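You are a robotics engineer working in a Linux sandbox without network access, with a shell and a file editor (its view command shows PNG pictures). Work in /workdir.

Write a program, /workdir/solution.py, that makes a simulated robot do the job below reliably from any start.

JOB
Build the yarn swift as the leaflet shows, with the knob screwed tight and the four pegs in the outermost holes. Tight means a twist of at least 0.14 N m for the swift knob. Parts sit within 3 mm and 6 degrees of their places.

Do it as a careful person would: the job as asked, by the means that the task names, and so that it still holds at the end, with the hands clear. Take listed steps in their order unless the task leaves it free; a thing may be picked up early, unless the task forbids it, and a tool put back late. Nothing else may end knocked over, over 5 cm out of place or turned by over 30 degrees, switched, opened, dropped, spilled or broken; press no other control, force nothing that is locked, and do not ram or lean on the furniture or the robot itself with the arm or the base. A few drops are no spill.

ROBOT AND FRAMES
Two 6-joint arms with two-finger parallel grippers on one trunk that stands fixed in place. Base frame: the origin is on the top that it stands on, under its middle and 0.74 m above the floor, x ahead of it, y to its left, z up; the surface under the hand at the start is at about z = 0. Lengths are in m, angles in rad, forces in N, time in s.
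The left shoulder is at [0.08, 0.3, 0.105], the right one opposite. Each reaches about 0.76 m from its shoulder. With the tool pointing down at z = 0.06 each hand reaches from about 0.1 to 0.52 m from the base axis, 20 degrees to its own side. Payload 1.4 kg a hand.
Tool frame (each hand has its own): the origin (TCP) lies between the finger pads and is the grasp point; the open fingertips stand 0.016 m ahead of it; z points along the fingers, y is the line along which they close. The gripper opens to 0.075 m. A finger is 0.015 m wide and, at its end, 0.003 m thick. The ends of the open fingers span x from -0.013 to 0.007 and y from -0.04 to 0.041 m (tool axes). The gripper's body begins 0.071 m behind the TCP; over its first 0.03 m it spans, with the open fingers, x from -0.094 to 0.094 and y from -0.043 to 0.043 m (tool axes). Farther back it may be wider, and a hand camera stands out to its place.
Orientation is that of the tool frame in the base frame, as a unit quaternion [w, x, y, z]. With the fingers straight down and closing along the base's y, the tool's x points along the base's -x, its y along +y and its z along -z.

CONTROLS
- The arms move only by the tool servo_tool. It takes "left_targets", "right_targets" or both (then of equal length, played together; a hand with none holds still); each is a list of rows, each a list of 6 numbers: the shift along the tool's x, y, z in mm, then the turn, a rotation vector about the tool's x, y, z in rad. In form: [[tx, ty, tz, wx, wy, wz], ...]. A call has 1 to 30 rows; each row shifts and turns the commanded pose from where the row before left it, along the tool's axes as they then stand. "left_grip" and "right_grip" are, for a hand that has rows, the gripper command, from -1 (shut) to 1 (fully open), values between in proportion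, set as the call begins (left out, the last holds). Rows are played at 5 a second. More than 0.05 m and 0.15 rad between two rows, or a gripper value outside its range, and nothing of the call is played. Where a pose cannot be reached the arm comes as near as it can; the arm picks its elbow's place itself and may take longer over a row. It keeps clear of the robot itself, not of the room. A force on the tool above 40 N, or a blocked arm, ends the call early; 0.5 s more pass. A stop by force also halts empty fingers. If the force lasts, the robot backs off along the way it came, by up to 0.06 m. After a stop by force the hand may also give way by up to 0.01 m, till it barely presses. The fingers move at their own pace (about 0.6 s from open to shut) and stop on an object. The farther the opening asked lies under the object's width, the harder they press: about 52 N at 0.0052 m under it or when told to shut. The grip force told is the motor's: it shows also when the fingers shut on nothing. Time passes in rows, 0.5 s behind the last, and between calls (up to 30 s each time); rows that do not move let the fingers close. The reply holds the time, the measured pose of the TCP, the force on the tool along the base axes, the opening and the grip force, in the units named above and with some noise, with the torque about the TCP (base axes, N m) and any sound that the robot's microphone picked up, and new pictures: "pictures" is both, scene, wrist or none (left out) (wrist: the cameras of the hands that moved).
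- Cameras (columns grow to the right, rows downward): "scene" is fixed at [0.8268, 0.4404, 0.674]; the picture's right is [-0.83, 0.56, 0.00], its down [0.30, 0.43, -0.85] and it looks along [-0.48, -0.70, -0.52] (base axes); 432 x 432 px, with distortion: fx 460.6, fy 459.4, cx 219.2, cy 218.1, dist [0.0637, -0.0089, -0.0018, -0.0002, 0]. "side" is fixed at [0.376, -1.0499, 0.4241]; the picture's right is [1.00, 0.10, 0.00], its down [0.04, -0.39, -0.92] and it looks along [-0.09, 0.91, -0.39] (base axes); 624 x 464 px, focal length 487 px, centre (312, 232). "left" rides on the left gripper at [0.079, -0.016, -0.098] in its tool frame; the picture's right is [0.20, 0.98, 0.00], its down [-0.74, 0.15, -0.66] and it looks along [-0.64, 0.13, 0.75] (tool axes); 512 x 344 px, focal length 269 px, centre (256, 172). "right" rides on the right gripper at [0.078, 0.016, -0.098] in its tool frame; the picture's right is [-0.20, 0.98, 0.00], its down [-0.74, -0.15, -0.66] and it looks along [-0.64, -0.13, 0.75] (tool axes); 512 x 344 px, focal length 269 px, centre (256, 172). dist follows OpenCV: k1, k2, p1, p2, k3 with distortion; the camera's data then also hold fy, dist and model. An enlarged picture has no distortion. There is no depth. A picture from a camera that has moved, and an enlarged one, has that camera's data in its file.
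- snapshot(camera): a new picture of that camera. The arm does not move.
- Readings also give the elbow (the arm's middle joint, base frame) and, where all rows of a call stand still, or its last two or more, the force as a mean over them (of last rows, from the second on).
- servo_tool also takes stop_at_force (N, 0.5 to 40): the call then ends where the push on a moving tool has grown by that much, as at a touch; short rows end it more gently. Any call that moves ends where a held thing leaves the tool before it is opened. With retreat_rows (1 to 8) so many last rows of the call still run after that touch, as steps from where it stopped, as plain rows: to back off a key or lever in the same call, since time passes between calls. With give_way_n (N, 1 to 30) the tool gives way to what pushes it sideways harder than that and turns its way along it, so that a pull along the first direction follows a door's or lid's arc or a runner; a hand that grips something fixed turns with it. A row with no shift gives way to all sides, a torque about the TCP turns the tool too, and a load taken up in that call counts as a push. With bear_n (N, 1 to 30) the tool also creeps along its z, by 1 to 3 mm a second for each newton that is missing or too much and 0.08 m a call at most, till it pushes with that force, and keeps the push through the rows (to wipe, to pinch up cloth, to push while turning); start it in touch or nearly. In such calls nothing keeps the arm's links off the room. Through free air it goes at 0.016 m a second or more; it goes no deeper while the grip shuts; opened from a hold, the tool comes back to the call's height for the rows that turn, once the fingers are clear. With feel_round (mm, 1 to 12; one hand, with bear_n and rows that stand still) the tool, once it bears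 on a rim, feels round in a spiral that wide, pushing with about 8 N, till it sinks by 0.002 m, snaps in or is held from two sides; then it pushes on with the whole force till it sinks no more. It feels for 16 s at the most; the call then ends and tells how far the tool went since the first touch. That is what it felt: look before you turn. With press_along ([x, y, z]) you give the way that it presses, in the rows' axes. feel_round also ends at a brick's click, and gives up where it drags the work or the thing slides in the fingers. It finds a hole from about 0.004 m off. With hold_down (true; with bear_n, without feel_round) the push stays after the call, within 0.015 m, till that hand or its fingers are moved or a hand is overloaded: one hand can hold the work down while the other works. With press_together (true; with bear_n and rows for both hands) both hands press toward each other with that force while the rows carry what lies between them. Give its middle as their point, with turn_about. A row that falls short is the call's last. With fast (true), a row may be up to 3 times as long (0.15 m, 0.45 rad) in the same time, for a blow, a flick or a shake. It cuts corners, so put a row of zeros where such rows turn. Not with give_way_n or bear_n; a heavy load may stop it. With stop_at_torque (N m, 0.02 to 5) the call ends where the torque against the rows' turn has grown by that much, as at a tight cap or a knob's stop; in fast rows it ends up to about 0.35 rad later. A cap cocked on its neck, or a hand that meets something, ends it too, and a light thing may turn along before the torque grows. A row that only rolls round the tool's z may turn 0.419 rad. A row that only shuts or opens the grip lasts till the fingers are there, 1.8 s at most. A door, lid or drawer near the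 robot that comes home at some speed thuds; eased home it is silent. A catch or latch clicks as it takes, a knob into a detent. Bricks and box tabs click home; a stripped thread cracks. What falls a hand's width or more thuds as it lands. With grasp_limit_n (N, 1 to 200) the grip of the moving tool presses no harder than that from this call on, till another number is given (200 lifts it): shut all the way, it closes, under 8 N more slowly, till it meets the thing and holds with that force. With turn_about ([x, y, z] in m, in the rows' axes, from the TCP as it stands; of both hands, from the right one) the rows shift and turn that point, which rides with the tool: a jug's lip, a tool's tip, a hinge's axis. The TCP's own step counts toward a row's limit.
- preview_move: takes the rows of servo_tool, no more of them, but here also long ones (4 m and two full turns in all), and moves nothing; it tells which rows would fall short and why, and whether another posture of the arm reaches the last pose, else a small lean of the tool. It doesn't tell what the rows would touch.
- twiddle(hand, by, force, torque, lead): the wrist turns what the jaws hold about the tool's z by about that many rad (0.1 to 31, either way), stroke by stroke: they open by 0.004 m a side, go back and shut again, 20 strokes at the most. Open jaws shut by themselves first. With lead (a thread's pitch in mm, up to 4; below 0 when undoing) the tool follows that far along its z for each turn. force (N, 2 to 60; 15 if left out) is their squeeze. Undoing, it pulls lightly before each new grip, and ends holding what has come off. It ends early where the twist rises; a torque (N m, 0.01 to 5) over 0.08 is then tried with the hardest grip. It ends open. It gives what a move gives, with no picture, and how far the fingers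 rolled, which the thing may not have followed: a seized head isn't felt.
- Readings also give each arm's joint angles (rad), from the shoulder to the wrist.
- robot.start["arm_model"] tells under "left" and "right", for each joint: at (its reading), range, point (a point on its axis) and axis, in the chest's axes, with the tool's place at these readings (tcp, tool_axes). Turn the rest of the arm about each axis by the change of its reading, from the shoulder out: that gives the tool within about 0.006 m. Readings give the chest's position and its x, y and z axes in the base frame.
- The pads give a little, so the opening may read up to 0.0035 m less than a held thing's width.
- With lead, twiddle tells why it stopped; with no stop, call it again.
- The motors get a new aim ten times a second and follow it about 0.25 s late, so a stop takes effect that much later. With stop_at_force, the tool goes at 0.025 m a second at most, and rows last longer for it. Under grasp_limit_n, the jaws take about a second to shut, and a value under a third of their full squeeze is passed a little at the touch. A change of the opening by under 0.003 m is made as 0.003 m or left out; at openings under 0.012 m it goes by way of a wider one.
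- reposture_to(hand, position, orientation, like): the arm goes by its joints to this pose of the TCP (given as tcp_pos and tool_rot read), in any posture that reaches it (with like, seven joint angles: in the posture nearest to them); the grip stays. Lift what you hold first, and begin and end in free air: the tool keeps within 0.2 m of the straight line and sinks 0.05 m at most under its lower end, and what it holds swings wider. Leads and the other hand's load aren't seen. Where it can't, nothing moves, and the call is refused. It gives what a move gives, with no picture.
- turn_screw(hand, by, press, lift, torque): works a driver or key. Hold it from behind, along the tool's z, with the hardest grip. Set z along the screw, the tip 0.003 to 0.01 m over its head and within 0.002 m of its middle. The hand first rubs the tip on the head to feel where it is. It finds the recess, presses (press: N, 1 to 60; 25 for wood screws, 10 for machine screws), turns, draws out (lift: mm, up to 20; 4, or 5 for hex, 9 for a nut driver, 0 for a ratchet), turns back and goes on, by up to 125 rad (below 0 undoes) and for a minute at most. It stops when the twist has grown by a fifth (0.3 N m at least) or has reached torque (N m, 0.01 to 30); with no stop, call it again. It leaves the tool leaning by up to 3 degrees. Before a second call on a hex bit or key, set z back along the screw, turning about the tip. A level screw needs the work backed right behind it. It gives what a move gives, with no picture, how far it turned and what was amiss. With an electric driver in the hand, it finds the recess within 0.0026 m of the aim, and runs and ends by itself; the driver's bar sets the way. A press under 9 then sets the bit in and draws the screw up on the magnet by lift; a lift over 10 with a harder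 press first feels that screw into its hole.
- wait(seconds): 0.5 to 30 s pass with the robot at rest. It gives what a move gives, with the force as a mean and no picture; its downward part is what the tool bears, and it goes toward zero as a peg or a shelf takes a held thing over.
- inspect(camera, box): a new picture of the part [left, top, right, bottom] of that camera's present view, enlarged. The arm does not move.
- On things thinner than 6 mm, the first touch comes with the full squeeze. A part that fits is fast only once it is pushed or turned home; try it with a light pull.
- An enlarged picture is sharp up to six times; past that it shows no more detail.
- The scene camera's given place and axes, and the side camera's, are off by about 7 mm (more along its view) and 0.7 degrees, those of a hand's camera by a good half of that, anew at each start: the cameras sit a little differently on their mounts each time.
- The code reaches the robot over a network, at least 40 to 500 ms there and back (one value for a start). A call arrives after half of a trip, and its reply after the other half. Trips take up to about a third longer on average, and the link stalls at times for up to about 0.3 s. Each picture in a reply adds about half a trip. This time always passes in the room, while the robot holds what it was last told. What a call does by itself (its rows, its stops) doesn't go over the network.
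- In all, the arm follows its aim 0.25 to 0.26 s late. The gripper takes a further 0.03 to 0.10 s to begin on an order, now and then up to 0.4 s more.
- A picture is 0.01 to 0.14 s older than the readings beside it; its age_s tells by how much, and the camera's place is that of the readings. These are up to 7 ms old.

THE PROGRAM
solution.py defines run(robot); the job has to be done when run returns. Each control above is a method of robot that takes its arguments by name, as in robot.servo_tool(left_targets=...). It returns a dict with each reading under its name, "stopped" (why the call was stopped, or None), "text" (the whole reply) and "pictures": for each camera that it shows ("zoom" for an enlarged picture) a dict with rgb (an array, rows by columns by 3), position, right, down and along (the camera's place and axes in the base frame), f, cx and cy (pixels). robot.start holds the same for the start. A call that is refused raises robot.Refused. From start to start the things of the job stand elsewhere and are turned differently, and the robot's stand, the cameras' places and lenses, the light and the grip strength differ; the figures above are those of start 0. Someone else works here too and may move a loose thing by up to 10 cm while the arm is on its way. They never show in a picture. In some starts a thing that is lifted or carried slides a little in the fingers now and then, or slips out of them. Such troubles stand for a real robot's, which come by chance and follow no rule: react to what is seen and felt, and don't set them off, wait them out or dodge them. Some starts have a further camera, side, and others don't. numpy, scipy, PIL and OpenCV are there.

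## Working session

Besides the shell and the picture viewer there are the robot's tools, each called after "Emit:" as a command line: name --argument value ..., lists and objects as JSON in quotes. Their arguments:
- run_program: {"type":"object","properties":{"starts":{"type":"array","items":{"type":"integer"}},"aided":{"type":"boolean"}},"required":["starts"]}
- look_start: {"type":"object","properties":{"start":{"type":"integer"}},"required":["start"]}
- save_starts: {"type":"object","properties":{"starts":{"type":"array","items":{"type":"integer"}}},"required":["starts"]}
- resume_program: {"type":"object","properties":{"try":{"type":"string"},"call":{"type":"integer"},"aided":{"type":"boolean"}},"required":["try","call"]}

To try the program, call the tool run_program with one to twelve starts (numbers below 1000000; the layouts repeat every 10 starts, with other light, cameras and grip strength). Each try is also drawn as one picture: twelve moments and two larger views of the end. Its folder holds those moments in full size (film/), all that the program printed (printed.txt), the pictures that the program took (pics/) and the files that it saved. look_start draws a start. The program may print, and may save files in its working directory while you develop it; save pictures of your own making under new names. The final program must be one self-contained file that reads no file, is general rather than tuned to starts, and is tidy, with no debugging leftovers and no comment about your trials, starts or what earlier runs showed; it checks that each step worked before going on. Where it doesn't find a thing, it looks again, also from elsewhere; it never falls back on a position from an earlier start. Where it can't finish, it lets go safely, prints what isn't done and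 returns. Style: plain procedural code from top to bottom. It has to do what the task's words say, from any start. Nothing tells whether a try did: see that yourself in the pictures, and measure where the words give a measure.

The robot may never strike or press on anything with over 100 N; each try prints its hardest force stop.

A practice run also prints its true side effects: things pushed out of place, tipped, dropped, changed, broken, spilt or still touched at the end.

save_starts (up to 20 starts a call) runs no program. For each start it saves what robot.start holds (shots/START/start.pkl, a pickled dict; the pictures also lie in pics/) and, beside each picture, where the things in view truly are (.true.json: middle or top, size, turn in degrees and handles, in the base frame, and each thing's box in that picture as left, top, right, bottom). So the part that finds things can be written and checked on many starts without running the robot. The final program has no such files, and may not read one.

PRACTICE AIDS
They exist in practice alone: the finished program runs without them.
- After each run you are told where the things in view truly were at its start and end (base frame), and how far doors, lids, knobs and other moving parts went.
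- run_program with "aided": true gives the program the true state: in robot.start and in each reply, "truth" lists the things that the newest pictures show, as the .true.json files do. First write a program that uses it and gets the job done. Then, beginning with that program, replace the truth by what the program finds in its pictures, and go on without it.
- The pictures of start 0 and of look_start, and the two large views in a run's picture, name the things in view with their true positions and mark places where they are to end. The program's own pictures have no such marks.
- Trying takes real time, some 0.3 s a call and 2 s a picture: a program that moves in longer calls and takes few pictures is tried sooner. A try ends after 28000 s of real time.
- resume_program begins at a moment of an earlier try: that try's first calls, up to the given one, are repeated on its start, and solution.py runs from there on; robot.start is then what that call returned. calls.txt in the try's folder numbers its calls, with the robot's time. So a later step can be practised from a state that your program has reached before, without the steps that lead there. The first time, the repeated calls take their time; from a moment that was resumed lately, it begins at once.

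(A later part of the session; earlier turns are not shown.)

View /workdir/pics/m_scene.png

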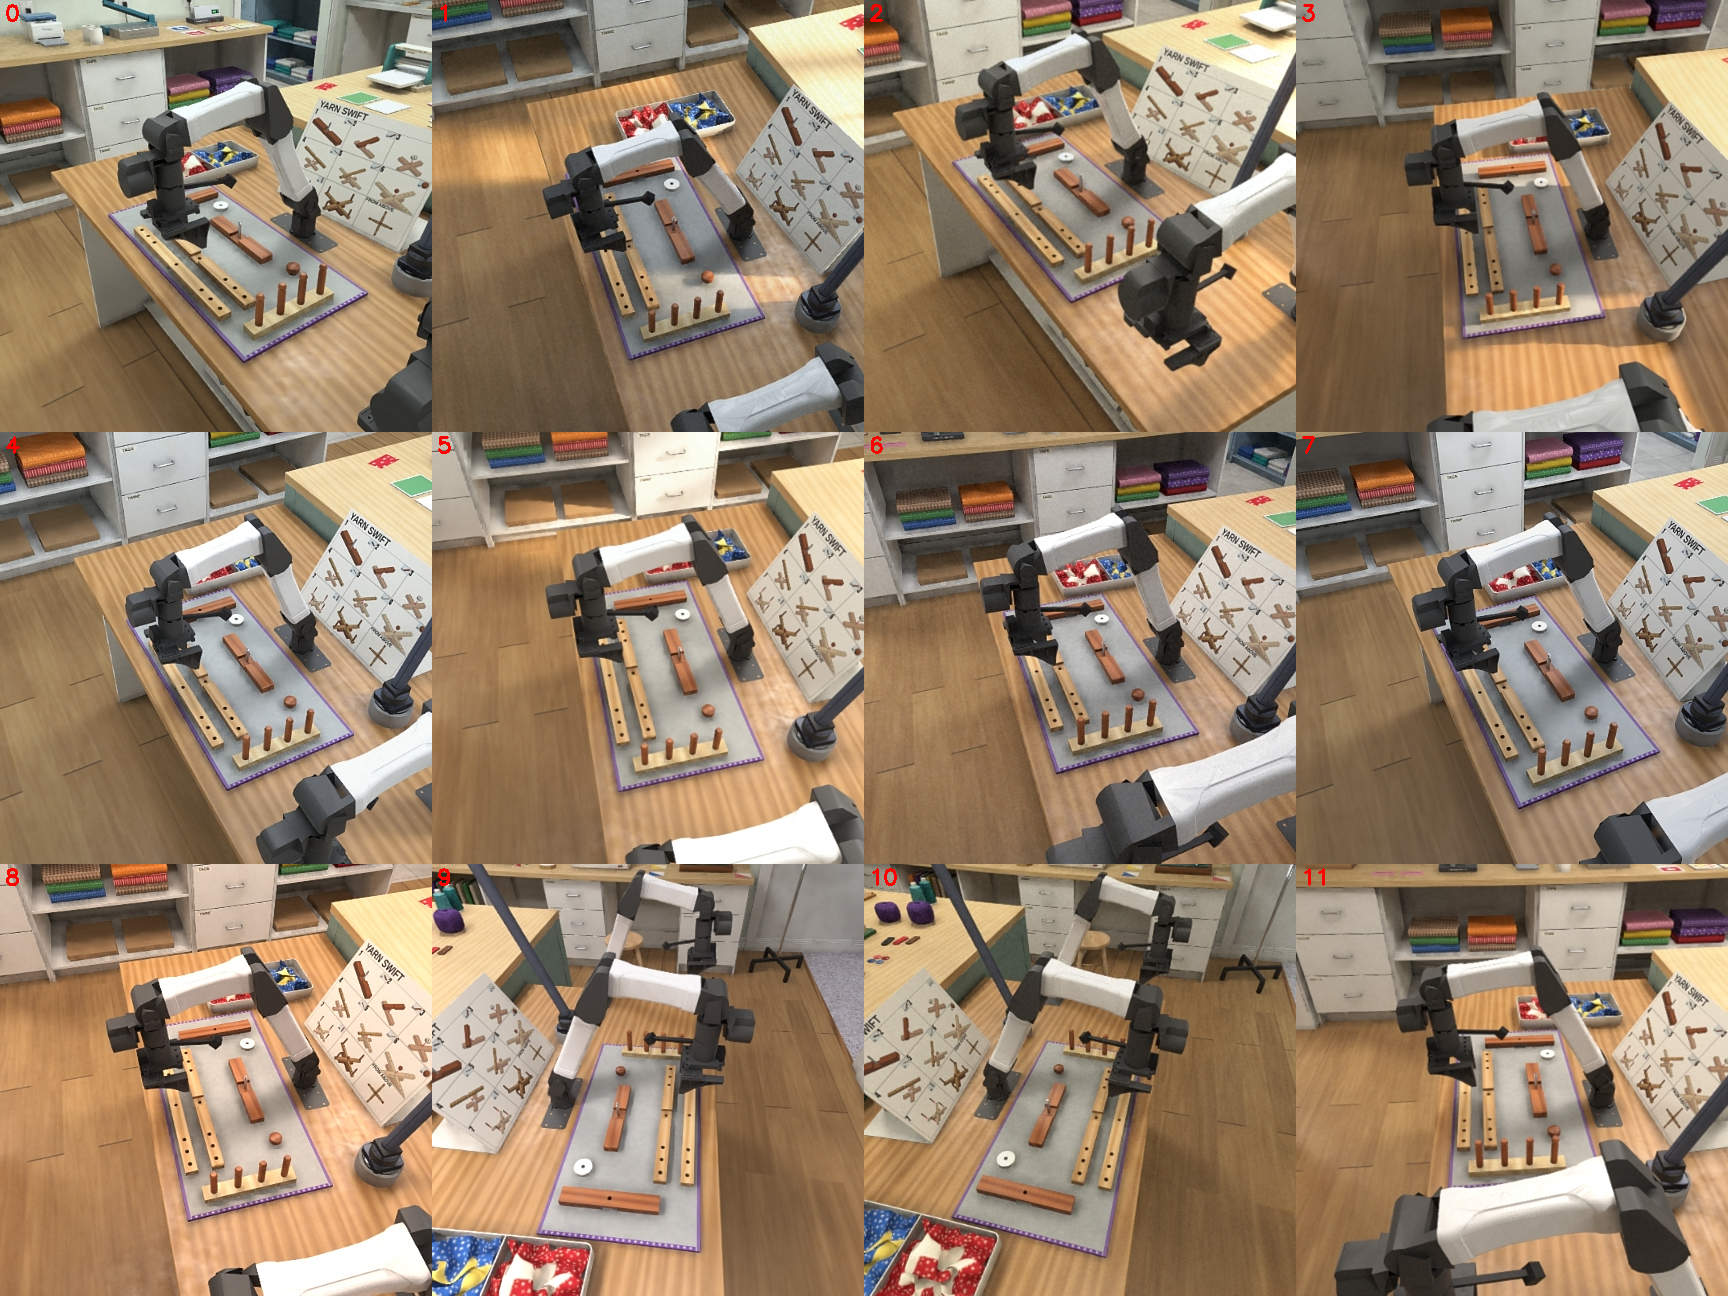

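View /workdir/pics/m_side.png

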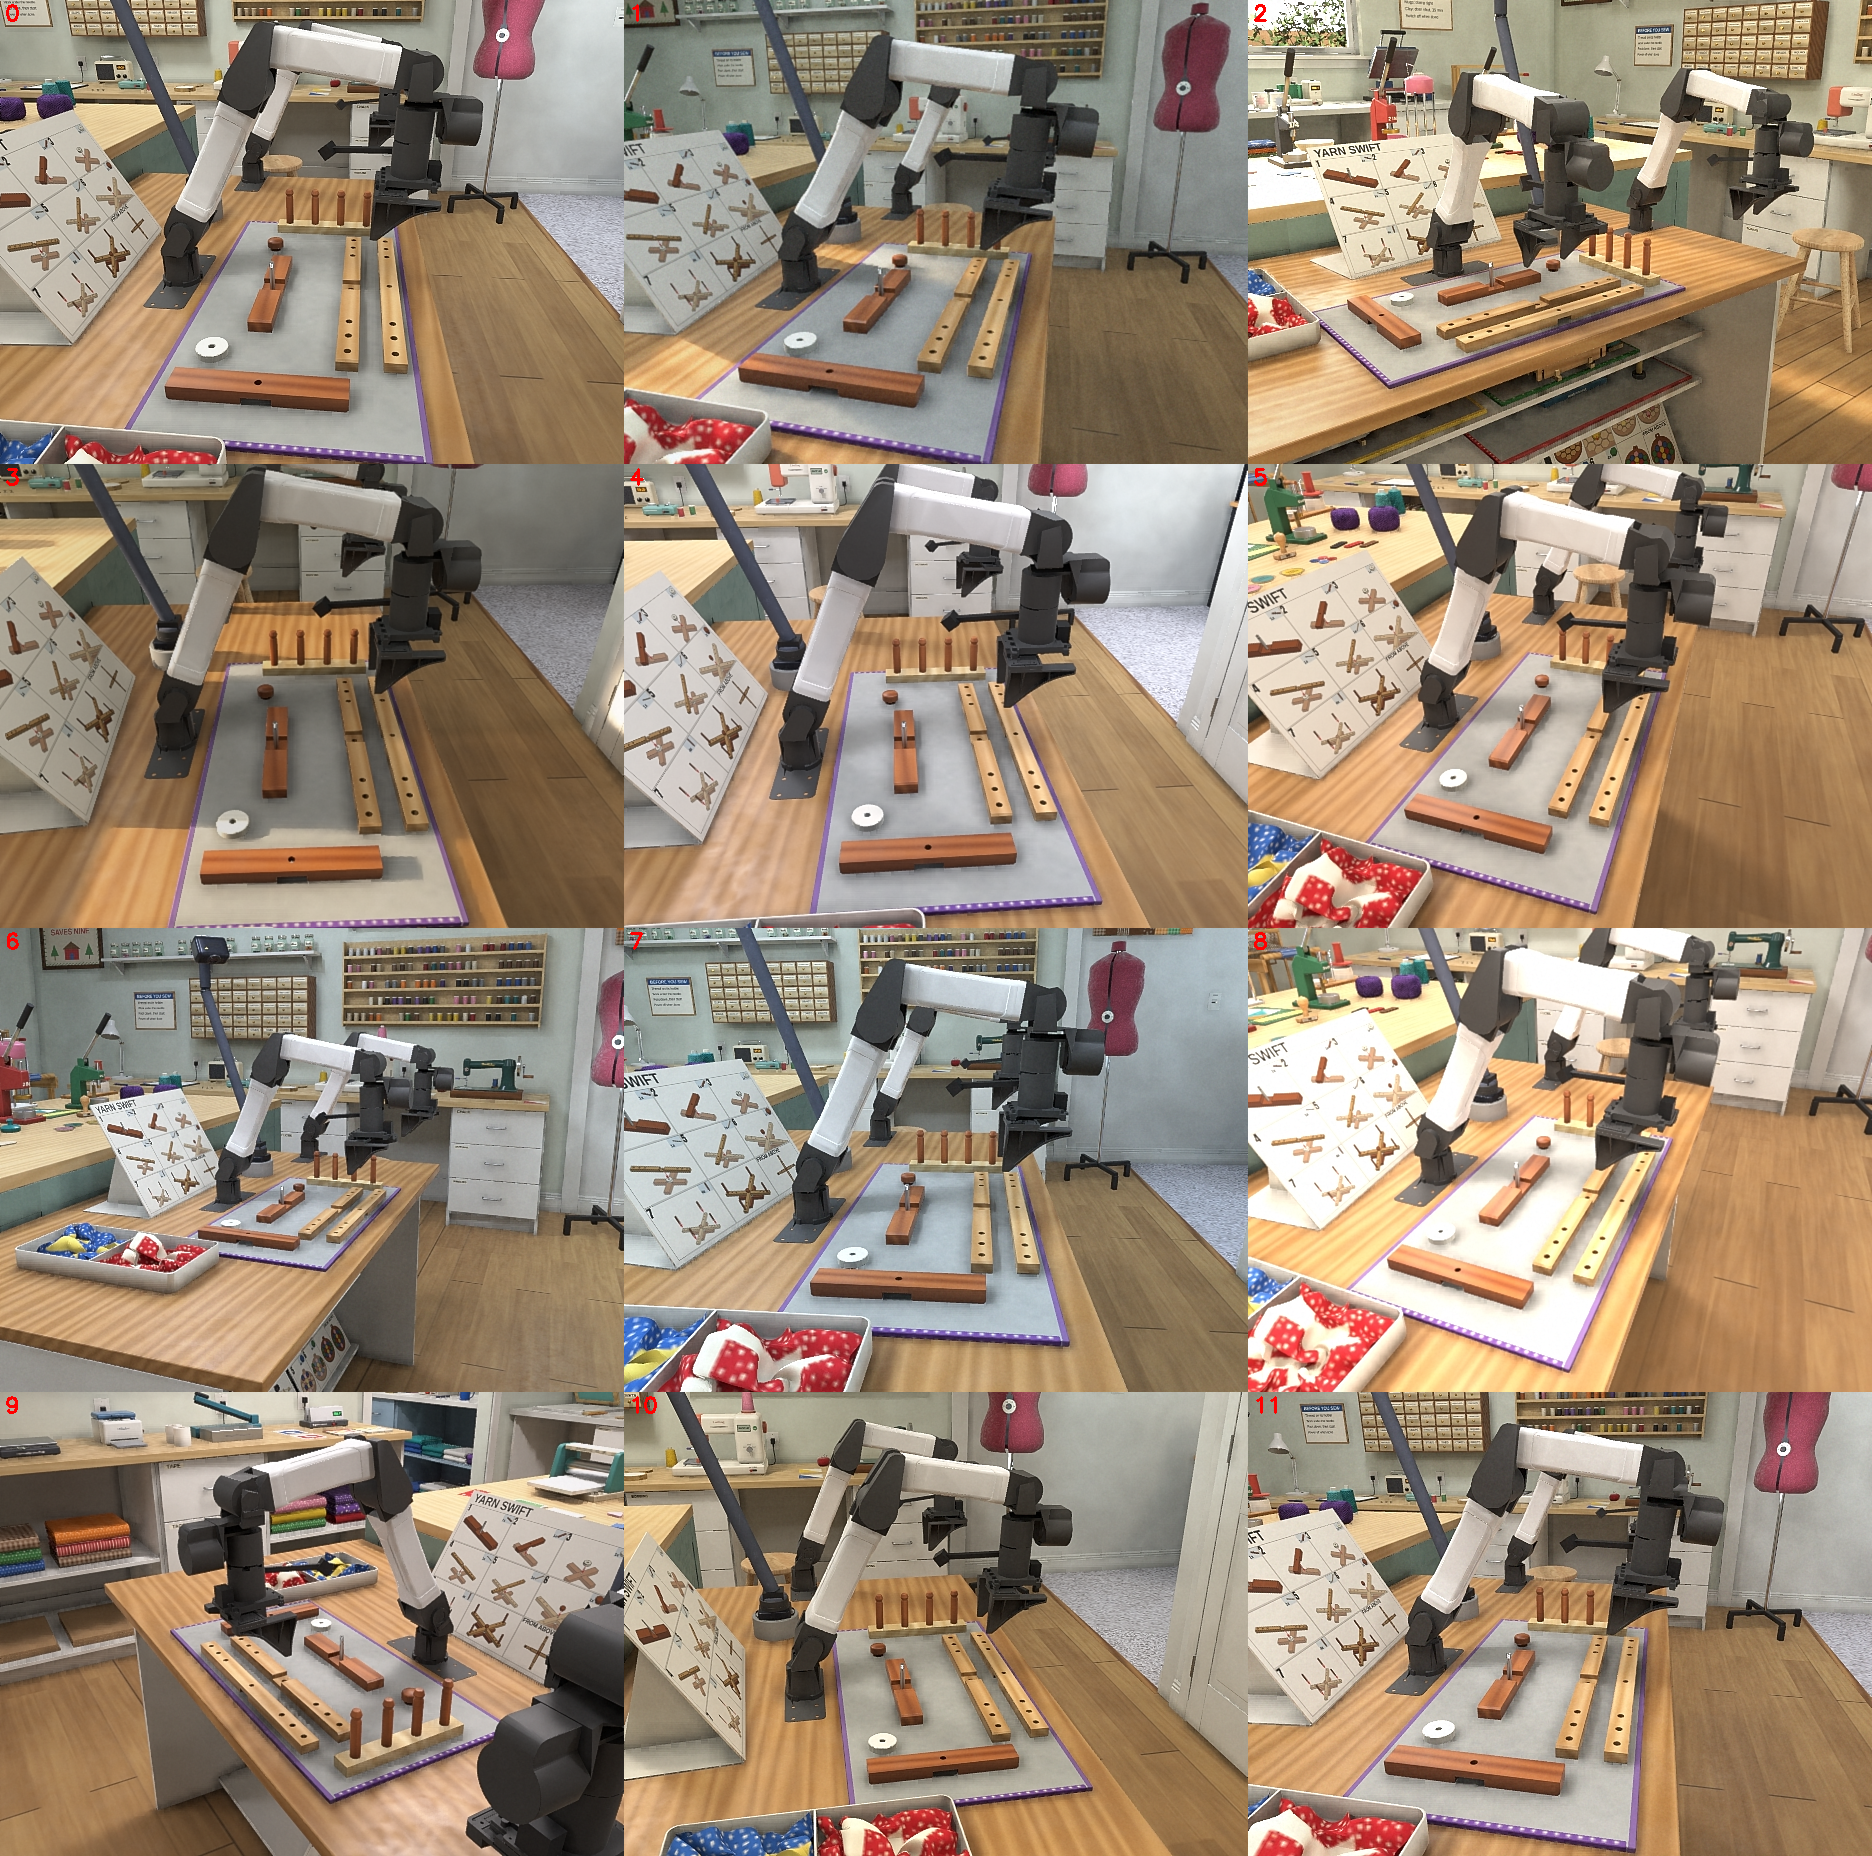

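Emit:
look_start --start 2

```text
clock: 0.0
left_tcp_pos: [0.3974, 0.2947, 0.1151]
left_tool_rot: [-0.007, -0.001, 1.0, -0.005]
left_ft_force: [-0.4, -0.5, -0.3]
left_torque: [0.0, 0.0, 0.02]
left_width: 0.0749
left_grip_force: 0.0
left_joint angles: [0.009, 0.44, 0.0, 1.326, 1.388, 1.56, 0.012]
left_elbow: [0.1929, 0.2989, 0.3439]
right_tcp_pos: [0.3973, -0.2951, 0.1227]
right_tool_rot: [-0.01, 0.004, 1.0, 0.004]
right_ft_force: [0.6, -0.1, 0.0]
right_torque: [0.02, -0.03, -0.04]
right_width: 0.0749
right_grip_force: 0.1
right_joint angles: [0.009, 0.45, 0.0, 1.285, 1.428, 1.56, 0.014]
right_elbow: [0.1949, -0.2988, 0.3429]
chest position: [-0.0001, 0.0001, 0.105]
chest axes: [[1.0, 0.0, 0.0], [0.0, 1.0, 0.0], [0.0, 0.0, 1.0]]
pictures: runs/002_start2/pics/000_scene.png, runs/002_start2/pics/000_right.png, runs/002_start2/pics/000_left.png, runs/002_start2/pics/000_side.png
```

```bash
cd /workdir; cat > solution.py <<'E'
import numpy as np
def run(robot):
    for cam,box in [('scene',[290,90,432,250]),('scene',[295,95,375,175]),('scene',[355,105,432,185]),('scene',[290,150,370,230]),('scene',[345,170,432,255]),
                    ('side',[0,100,170,345]),('side',[0,120,110,230]),('side',[60,130,170,240]),('side',[0,200,110,310]),('side',[50,200,160,310]),('side',[20,250,130,350]),
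                    ('side',[220,225,324,335]),('side',[270,175,390,245]),('side',[160,330,360,420]),('side',[320,230,430,380]),('scene',[240,250,340,345]),('scene',[200,200,280,270])]:
        r=robot.inspect(camera=cam,box=box)
        p=r['pictures']['zoom']
        print(cam,box,p['rgb'].shape,{k:v for k,v in p.items() if k!='rgb'}, r['clock'] if 'clock' in r else None)
    print(r['text'])
    print(dir(robot))
E
```

```text
(no output)
```

Emit:
run_program --starts '[0]'

```text
start 0: the program ran to its end; ended at 4 s after 17 calls; force stops 0; side effects: none; picture: runs/003_start0/film.png
truly, at the start (base frame, m): swift foot middle [0.233, -0.35, 0.038], turned 90.0 degrees; cross foot middle [0.258, -0.59, 0.018], turned -180.0 degrees; nylon spacer middle [0.178, -0.515, 0.014], turned -90.0 degrees; swift arm middle [0.363, -0.335, 0.017], turned 90.0 degrees; swift arm middle [0.426, -0.335, 0.017], turned 90.0 degrees; yarn peg middle [0.388, -0.075, 0.056], turned -90.0 degrees; yarn peg middle [0.333, -0.075, 0.056], turned -90.0 degrees; yarn peg middle [0.278, -0.075, 0.056], turned -90.0 degrees; yarn peg middle [0.223, -0.075, 0.056], turned -90.0 degrees; swift knob middle [0.208, -0.175, 0.02], turned -90.0 degrees; swift parts board middle [0.288, -0.35, 0.013], turned 90.0 degrees
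truly, at the end (base frame, m): swift foot middle [0.233, -0.35, 0.038], turned 90.0 degrees; cross foot middle [0.258, -0.59, 0.018], turned -180.0 degrees; nylon spacer middle [0.178, -0.515, 0.014], turned -90.0 degrees; swift arm middle [0.363, -0.335, 0.017], turned 90.0 degrees; swift arm middle [0.426, -0.335, 0.017], turned 90.0 degrees; yarn peg middle [0.388, -0.075, 0.056], turned -90.0 degrees; yarn peg middle [0.333, -0.075, 0.056], turned -90.0 degrees; yarn peg middle [0.278, -0.075, 0.056], turned -90.0 degrees; yarn peg middle [0.223, -0.075, 0.056], turned -90.0 degrees; swift knob middle [0.208, -0.175, 0.02], turned -90.0 degrees; swift parts board middle [0.288, -0.35, 0.013], turned 90.0 degrees
2, 'cy': 135.0, 'age_s': 0.022} None
side [20, 250, 130, 350] (464, 624, 3) {'position': array([ 0.376 , -1.0499,  0.4241]), 'right': array([0.9952, 0.0983, 0.    ]), 'down': array([ 0.0387, -0.3917, -0.9193]), 'along': array([-0.0903,  0.9148, -0.3936]), 'f': 2259.7, 'cx': 1411.7, 'cy': -83.5, 'age_s': 0.039} None
side [220, 225, 324, 335] (464, 624, 3) {'position': array([ 0.376 , -1.0499,  0.4241]), 'right': array([0.9952, 0.0983, 0.    ]), 'down': array([ 0.0387, -0.3917, -0.9193]), 'along': array([-0.0903,  0.9148, -0.3936]), 'f': 2054.3, 'cx': 480.7, 'cy': 29.5, 'age_s': 0.037} None
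side [270, 175, 390, 245] (464, 624, 3) {'position': array([ 0.376 , -1.0499,  0.4241]), 'right': array([0.9952, 0.0983, 0.    ]), 'down': array([ 0.0387, -0.3917, -0.9193]), 'along': array([-0.0903,  0.9148, -0.3936]), 'f': 2532.4, 'cx': 218.4, 'cy': 346.4, 'age_s': 0.031} None
side [160, 330, 360, 420] (464, 624, 3) {'position': array([ 0.376 , -1.0499,  0.4241]), 'right': array([0.9952, 0.0983, 0.    ]), 'down': array([ 0.0387, -0.3917, -0.9193]), 'along': array([-0.0903,  0.9148, -0.3936]), 'f': 1519.4, 'cx': 474.2, 'cy': -214.2, 'age_s': 0.038} None
side [320, 230, 430, 380] (464, 624, 3) {'position': array([ 0.376 , -1.0499,  0.4241]), 'right': array([0.9952, 0.0983, 0.    ]), 'down': array([ 0.0387, -0.3917, -0.9193]), 'along': array([-0.0903,  0.9148, -0.3936]), 'f': 1506.5, 'cx': 117.1, 'cy': 6.2, 'age_s': 0.035} None
scene [240, 250, 340, 345] (432, 432, 3) {'position': array([0.8268, 0.4404, 0.674 ]), 'right': array([-0.8259,  0.5638,  0.    ]), 'down': array([ 0.2951,  0.4323, -0.852 ]), 'along': array([-0.4804, -0.7037, -0.5235]), 'f': 1999.6, 'cx': -90.2, 'cy': -128.6, 'age_s': 0.02} None
scene [200, 200, 280, 270] (432, 432, 3) {'position': array([0.8268, 0.4404, 0.674 ]), 'right': array([-0.8259,  0.5638,  0.    ]), 'down': array([ 0.2951,  0.4323, -0.852 ]), 'along': array([-0.4804, -0.7037, -0.5235]), 'f': 2489.1, 'cx': 103.5, 'cy': 124.3, 'age_s': 0.041} None
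5.40 times; it has an f, cx and cy of its own
['Refused', '__class__', '__delattr__', '__dict__', '__dir__', '__doc__', '__eq__', '__firstlineno__', '__format__', '__ge__', '__getattr__', '__getattribute__', '__getstate__', '__gt__', '__hash__', '__init__', '__init_subclass__', '__le__', '__lt__', '__module__', '__ne__', '__new__', '__reduce__', '__reduce_ex__', '__repr__', '__setattr__', '__sizeof__', '__static_attributes__', '__str__', '__subclasshook__', '__weakref__', '_answer', '_n', 'start']
```

```bash
cd /workdir; ls -R runs/003_start0; cat runs/003_start0/calls.txt; cat > mm.py <<'E'
import sys,cv2,numpy as np
# usage: mm.py out cols scale files...
out,cols,sc=sys.argv[1],int(sys.argv[2]),float(sys.argv[3])
ims=[]
for f in sys.argv[4:]:
    im=cv2.imread(f)
    if sc!=1: im=cv2.resize(im,None,fx=sc,fy=sc,interpolation=cv2.INTER_CUBIC if sc>1 else cv2.INTER_AREA)
    cv2.putText(im,f.split('/')[-1][:-4],(4,16),0,0.5,(0,0,255),1)
    ims.append(im)
h=max(i.shape[0] for i in ims);w=max(i.shape[1] for i in ims)
rows=(len(ims)+cols-1)//cols
M=np.zeros((rows*h,cols*w,3),np.uint8)
for k,i in enumerate(ims):
    M[k//cols*h:k//cols*h+i.shape[0],k%cols*w:k%cols*w+i.shape[1]]=i
cv2.imwrite(out,M)
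E
cd runs/003_start0/pics; python3 /workdir/mm.py /workdir/pics/a.png 3 1.3 00[1-5]*zoom*.png;  python3 /workdir/mm.py /workdir/pics/b.png 3 1 00[6-9]*zoom*.png 01[01]*zoom*.png; python3 /workdir/mm.py /workdir/pics/c.png 3 1 01[2-7]*zoom*.png
```

```text
runs/003_start0:
calls.txt
film
film.png
pics
printed.txt
solution.py

runs/003_start0/film:
00_0s.png
01_0s.png
02_0s.png
03_0s.png
04_0s.png
05_0s.png
06_4s.png
07_4s.png
08_4s.png
09_4s.png
10_4s.png
11_4s.png

runs/003_start0/pics:
000_left.json
000_left.png
000_right.json
000_right.png
000_scene.json
000_scene.png
000_side.json
000_side.png
001_zoom.json
001_zoom.png
002_zoom.json
002_zoom.png
003_zoom.json
003_zoom.png
004_zoom.json
004_zoom.png
005_zoom.json
005_zoom.png
006_zoom.json
006_zoom.png
007_zoom.json
007_zoom.png
008_zoom.json
008_zoom.png
009_zoom.json
009_zoom.png
010_zoom.json
010_zoom.png
011_zoom.json
011_zoom.png
012_zoom.json
012_zoom.png
013_zoom.json
013_zoom.png
014_zoom.json
014_zoom.png
015_zoom.json
015_zoom.png
016_zoom.json
016_zoom.png
017_zoom.json
017_zoom.png
1 0.1 s inspect
2 0.4 s inspect
3 0.6 s inspect
4 0.9 s inspect
5 1.1 s inspect
6 1.4 s inspect
7 1.6 s inspect
8 1.9 s inspect
9 2.1 s inspect
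10 2.4 s inspect
11 2.6 s inspect
12 2.9 s inspect
13 3.1 s inspect
14 3.4 s inspect
15 3.6 s inspect
16 3.8 s inspect
17 4.0 s inspect
```

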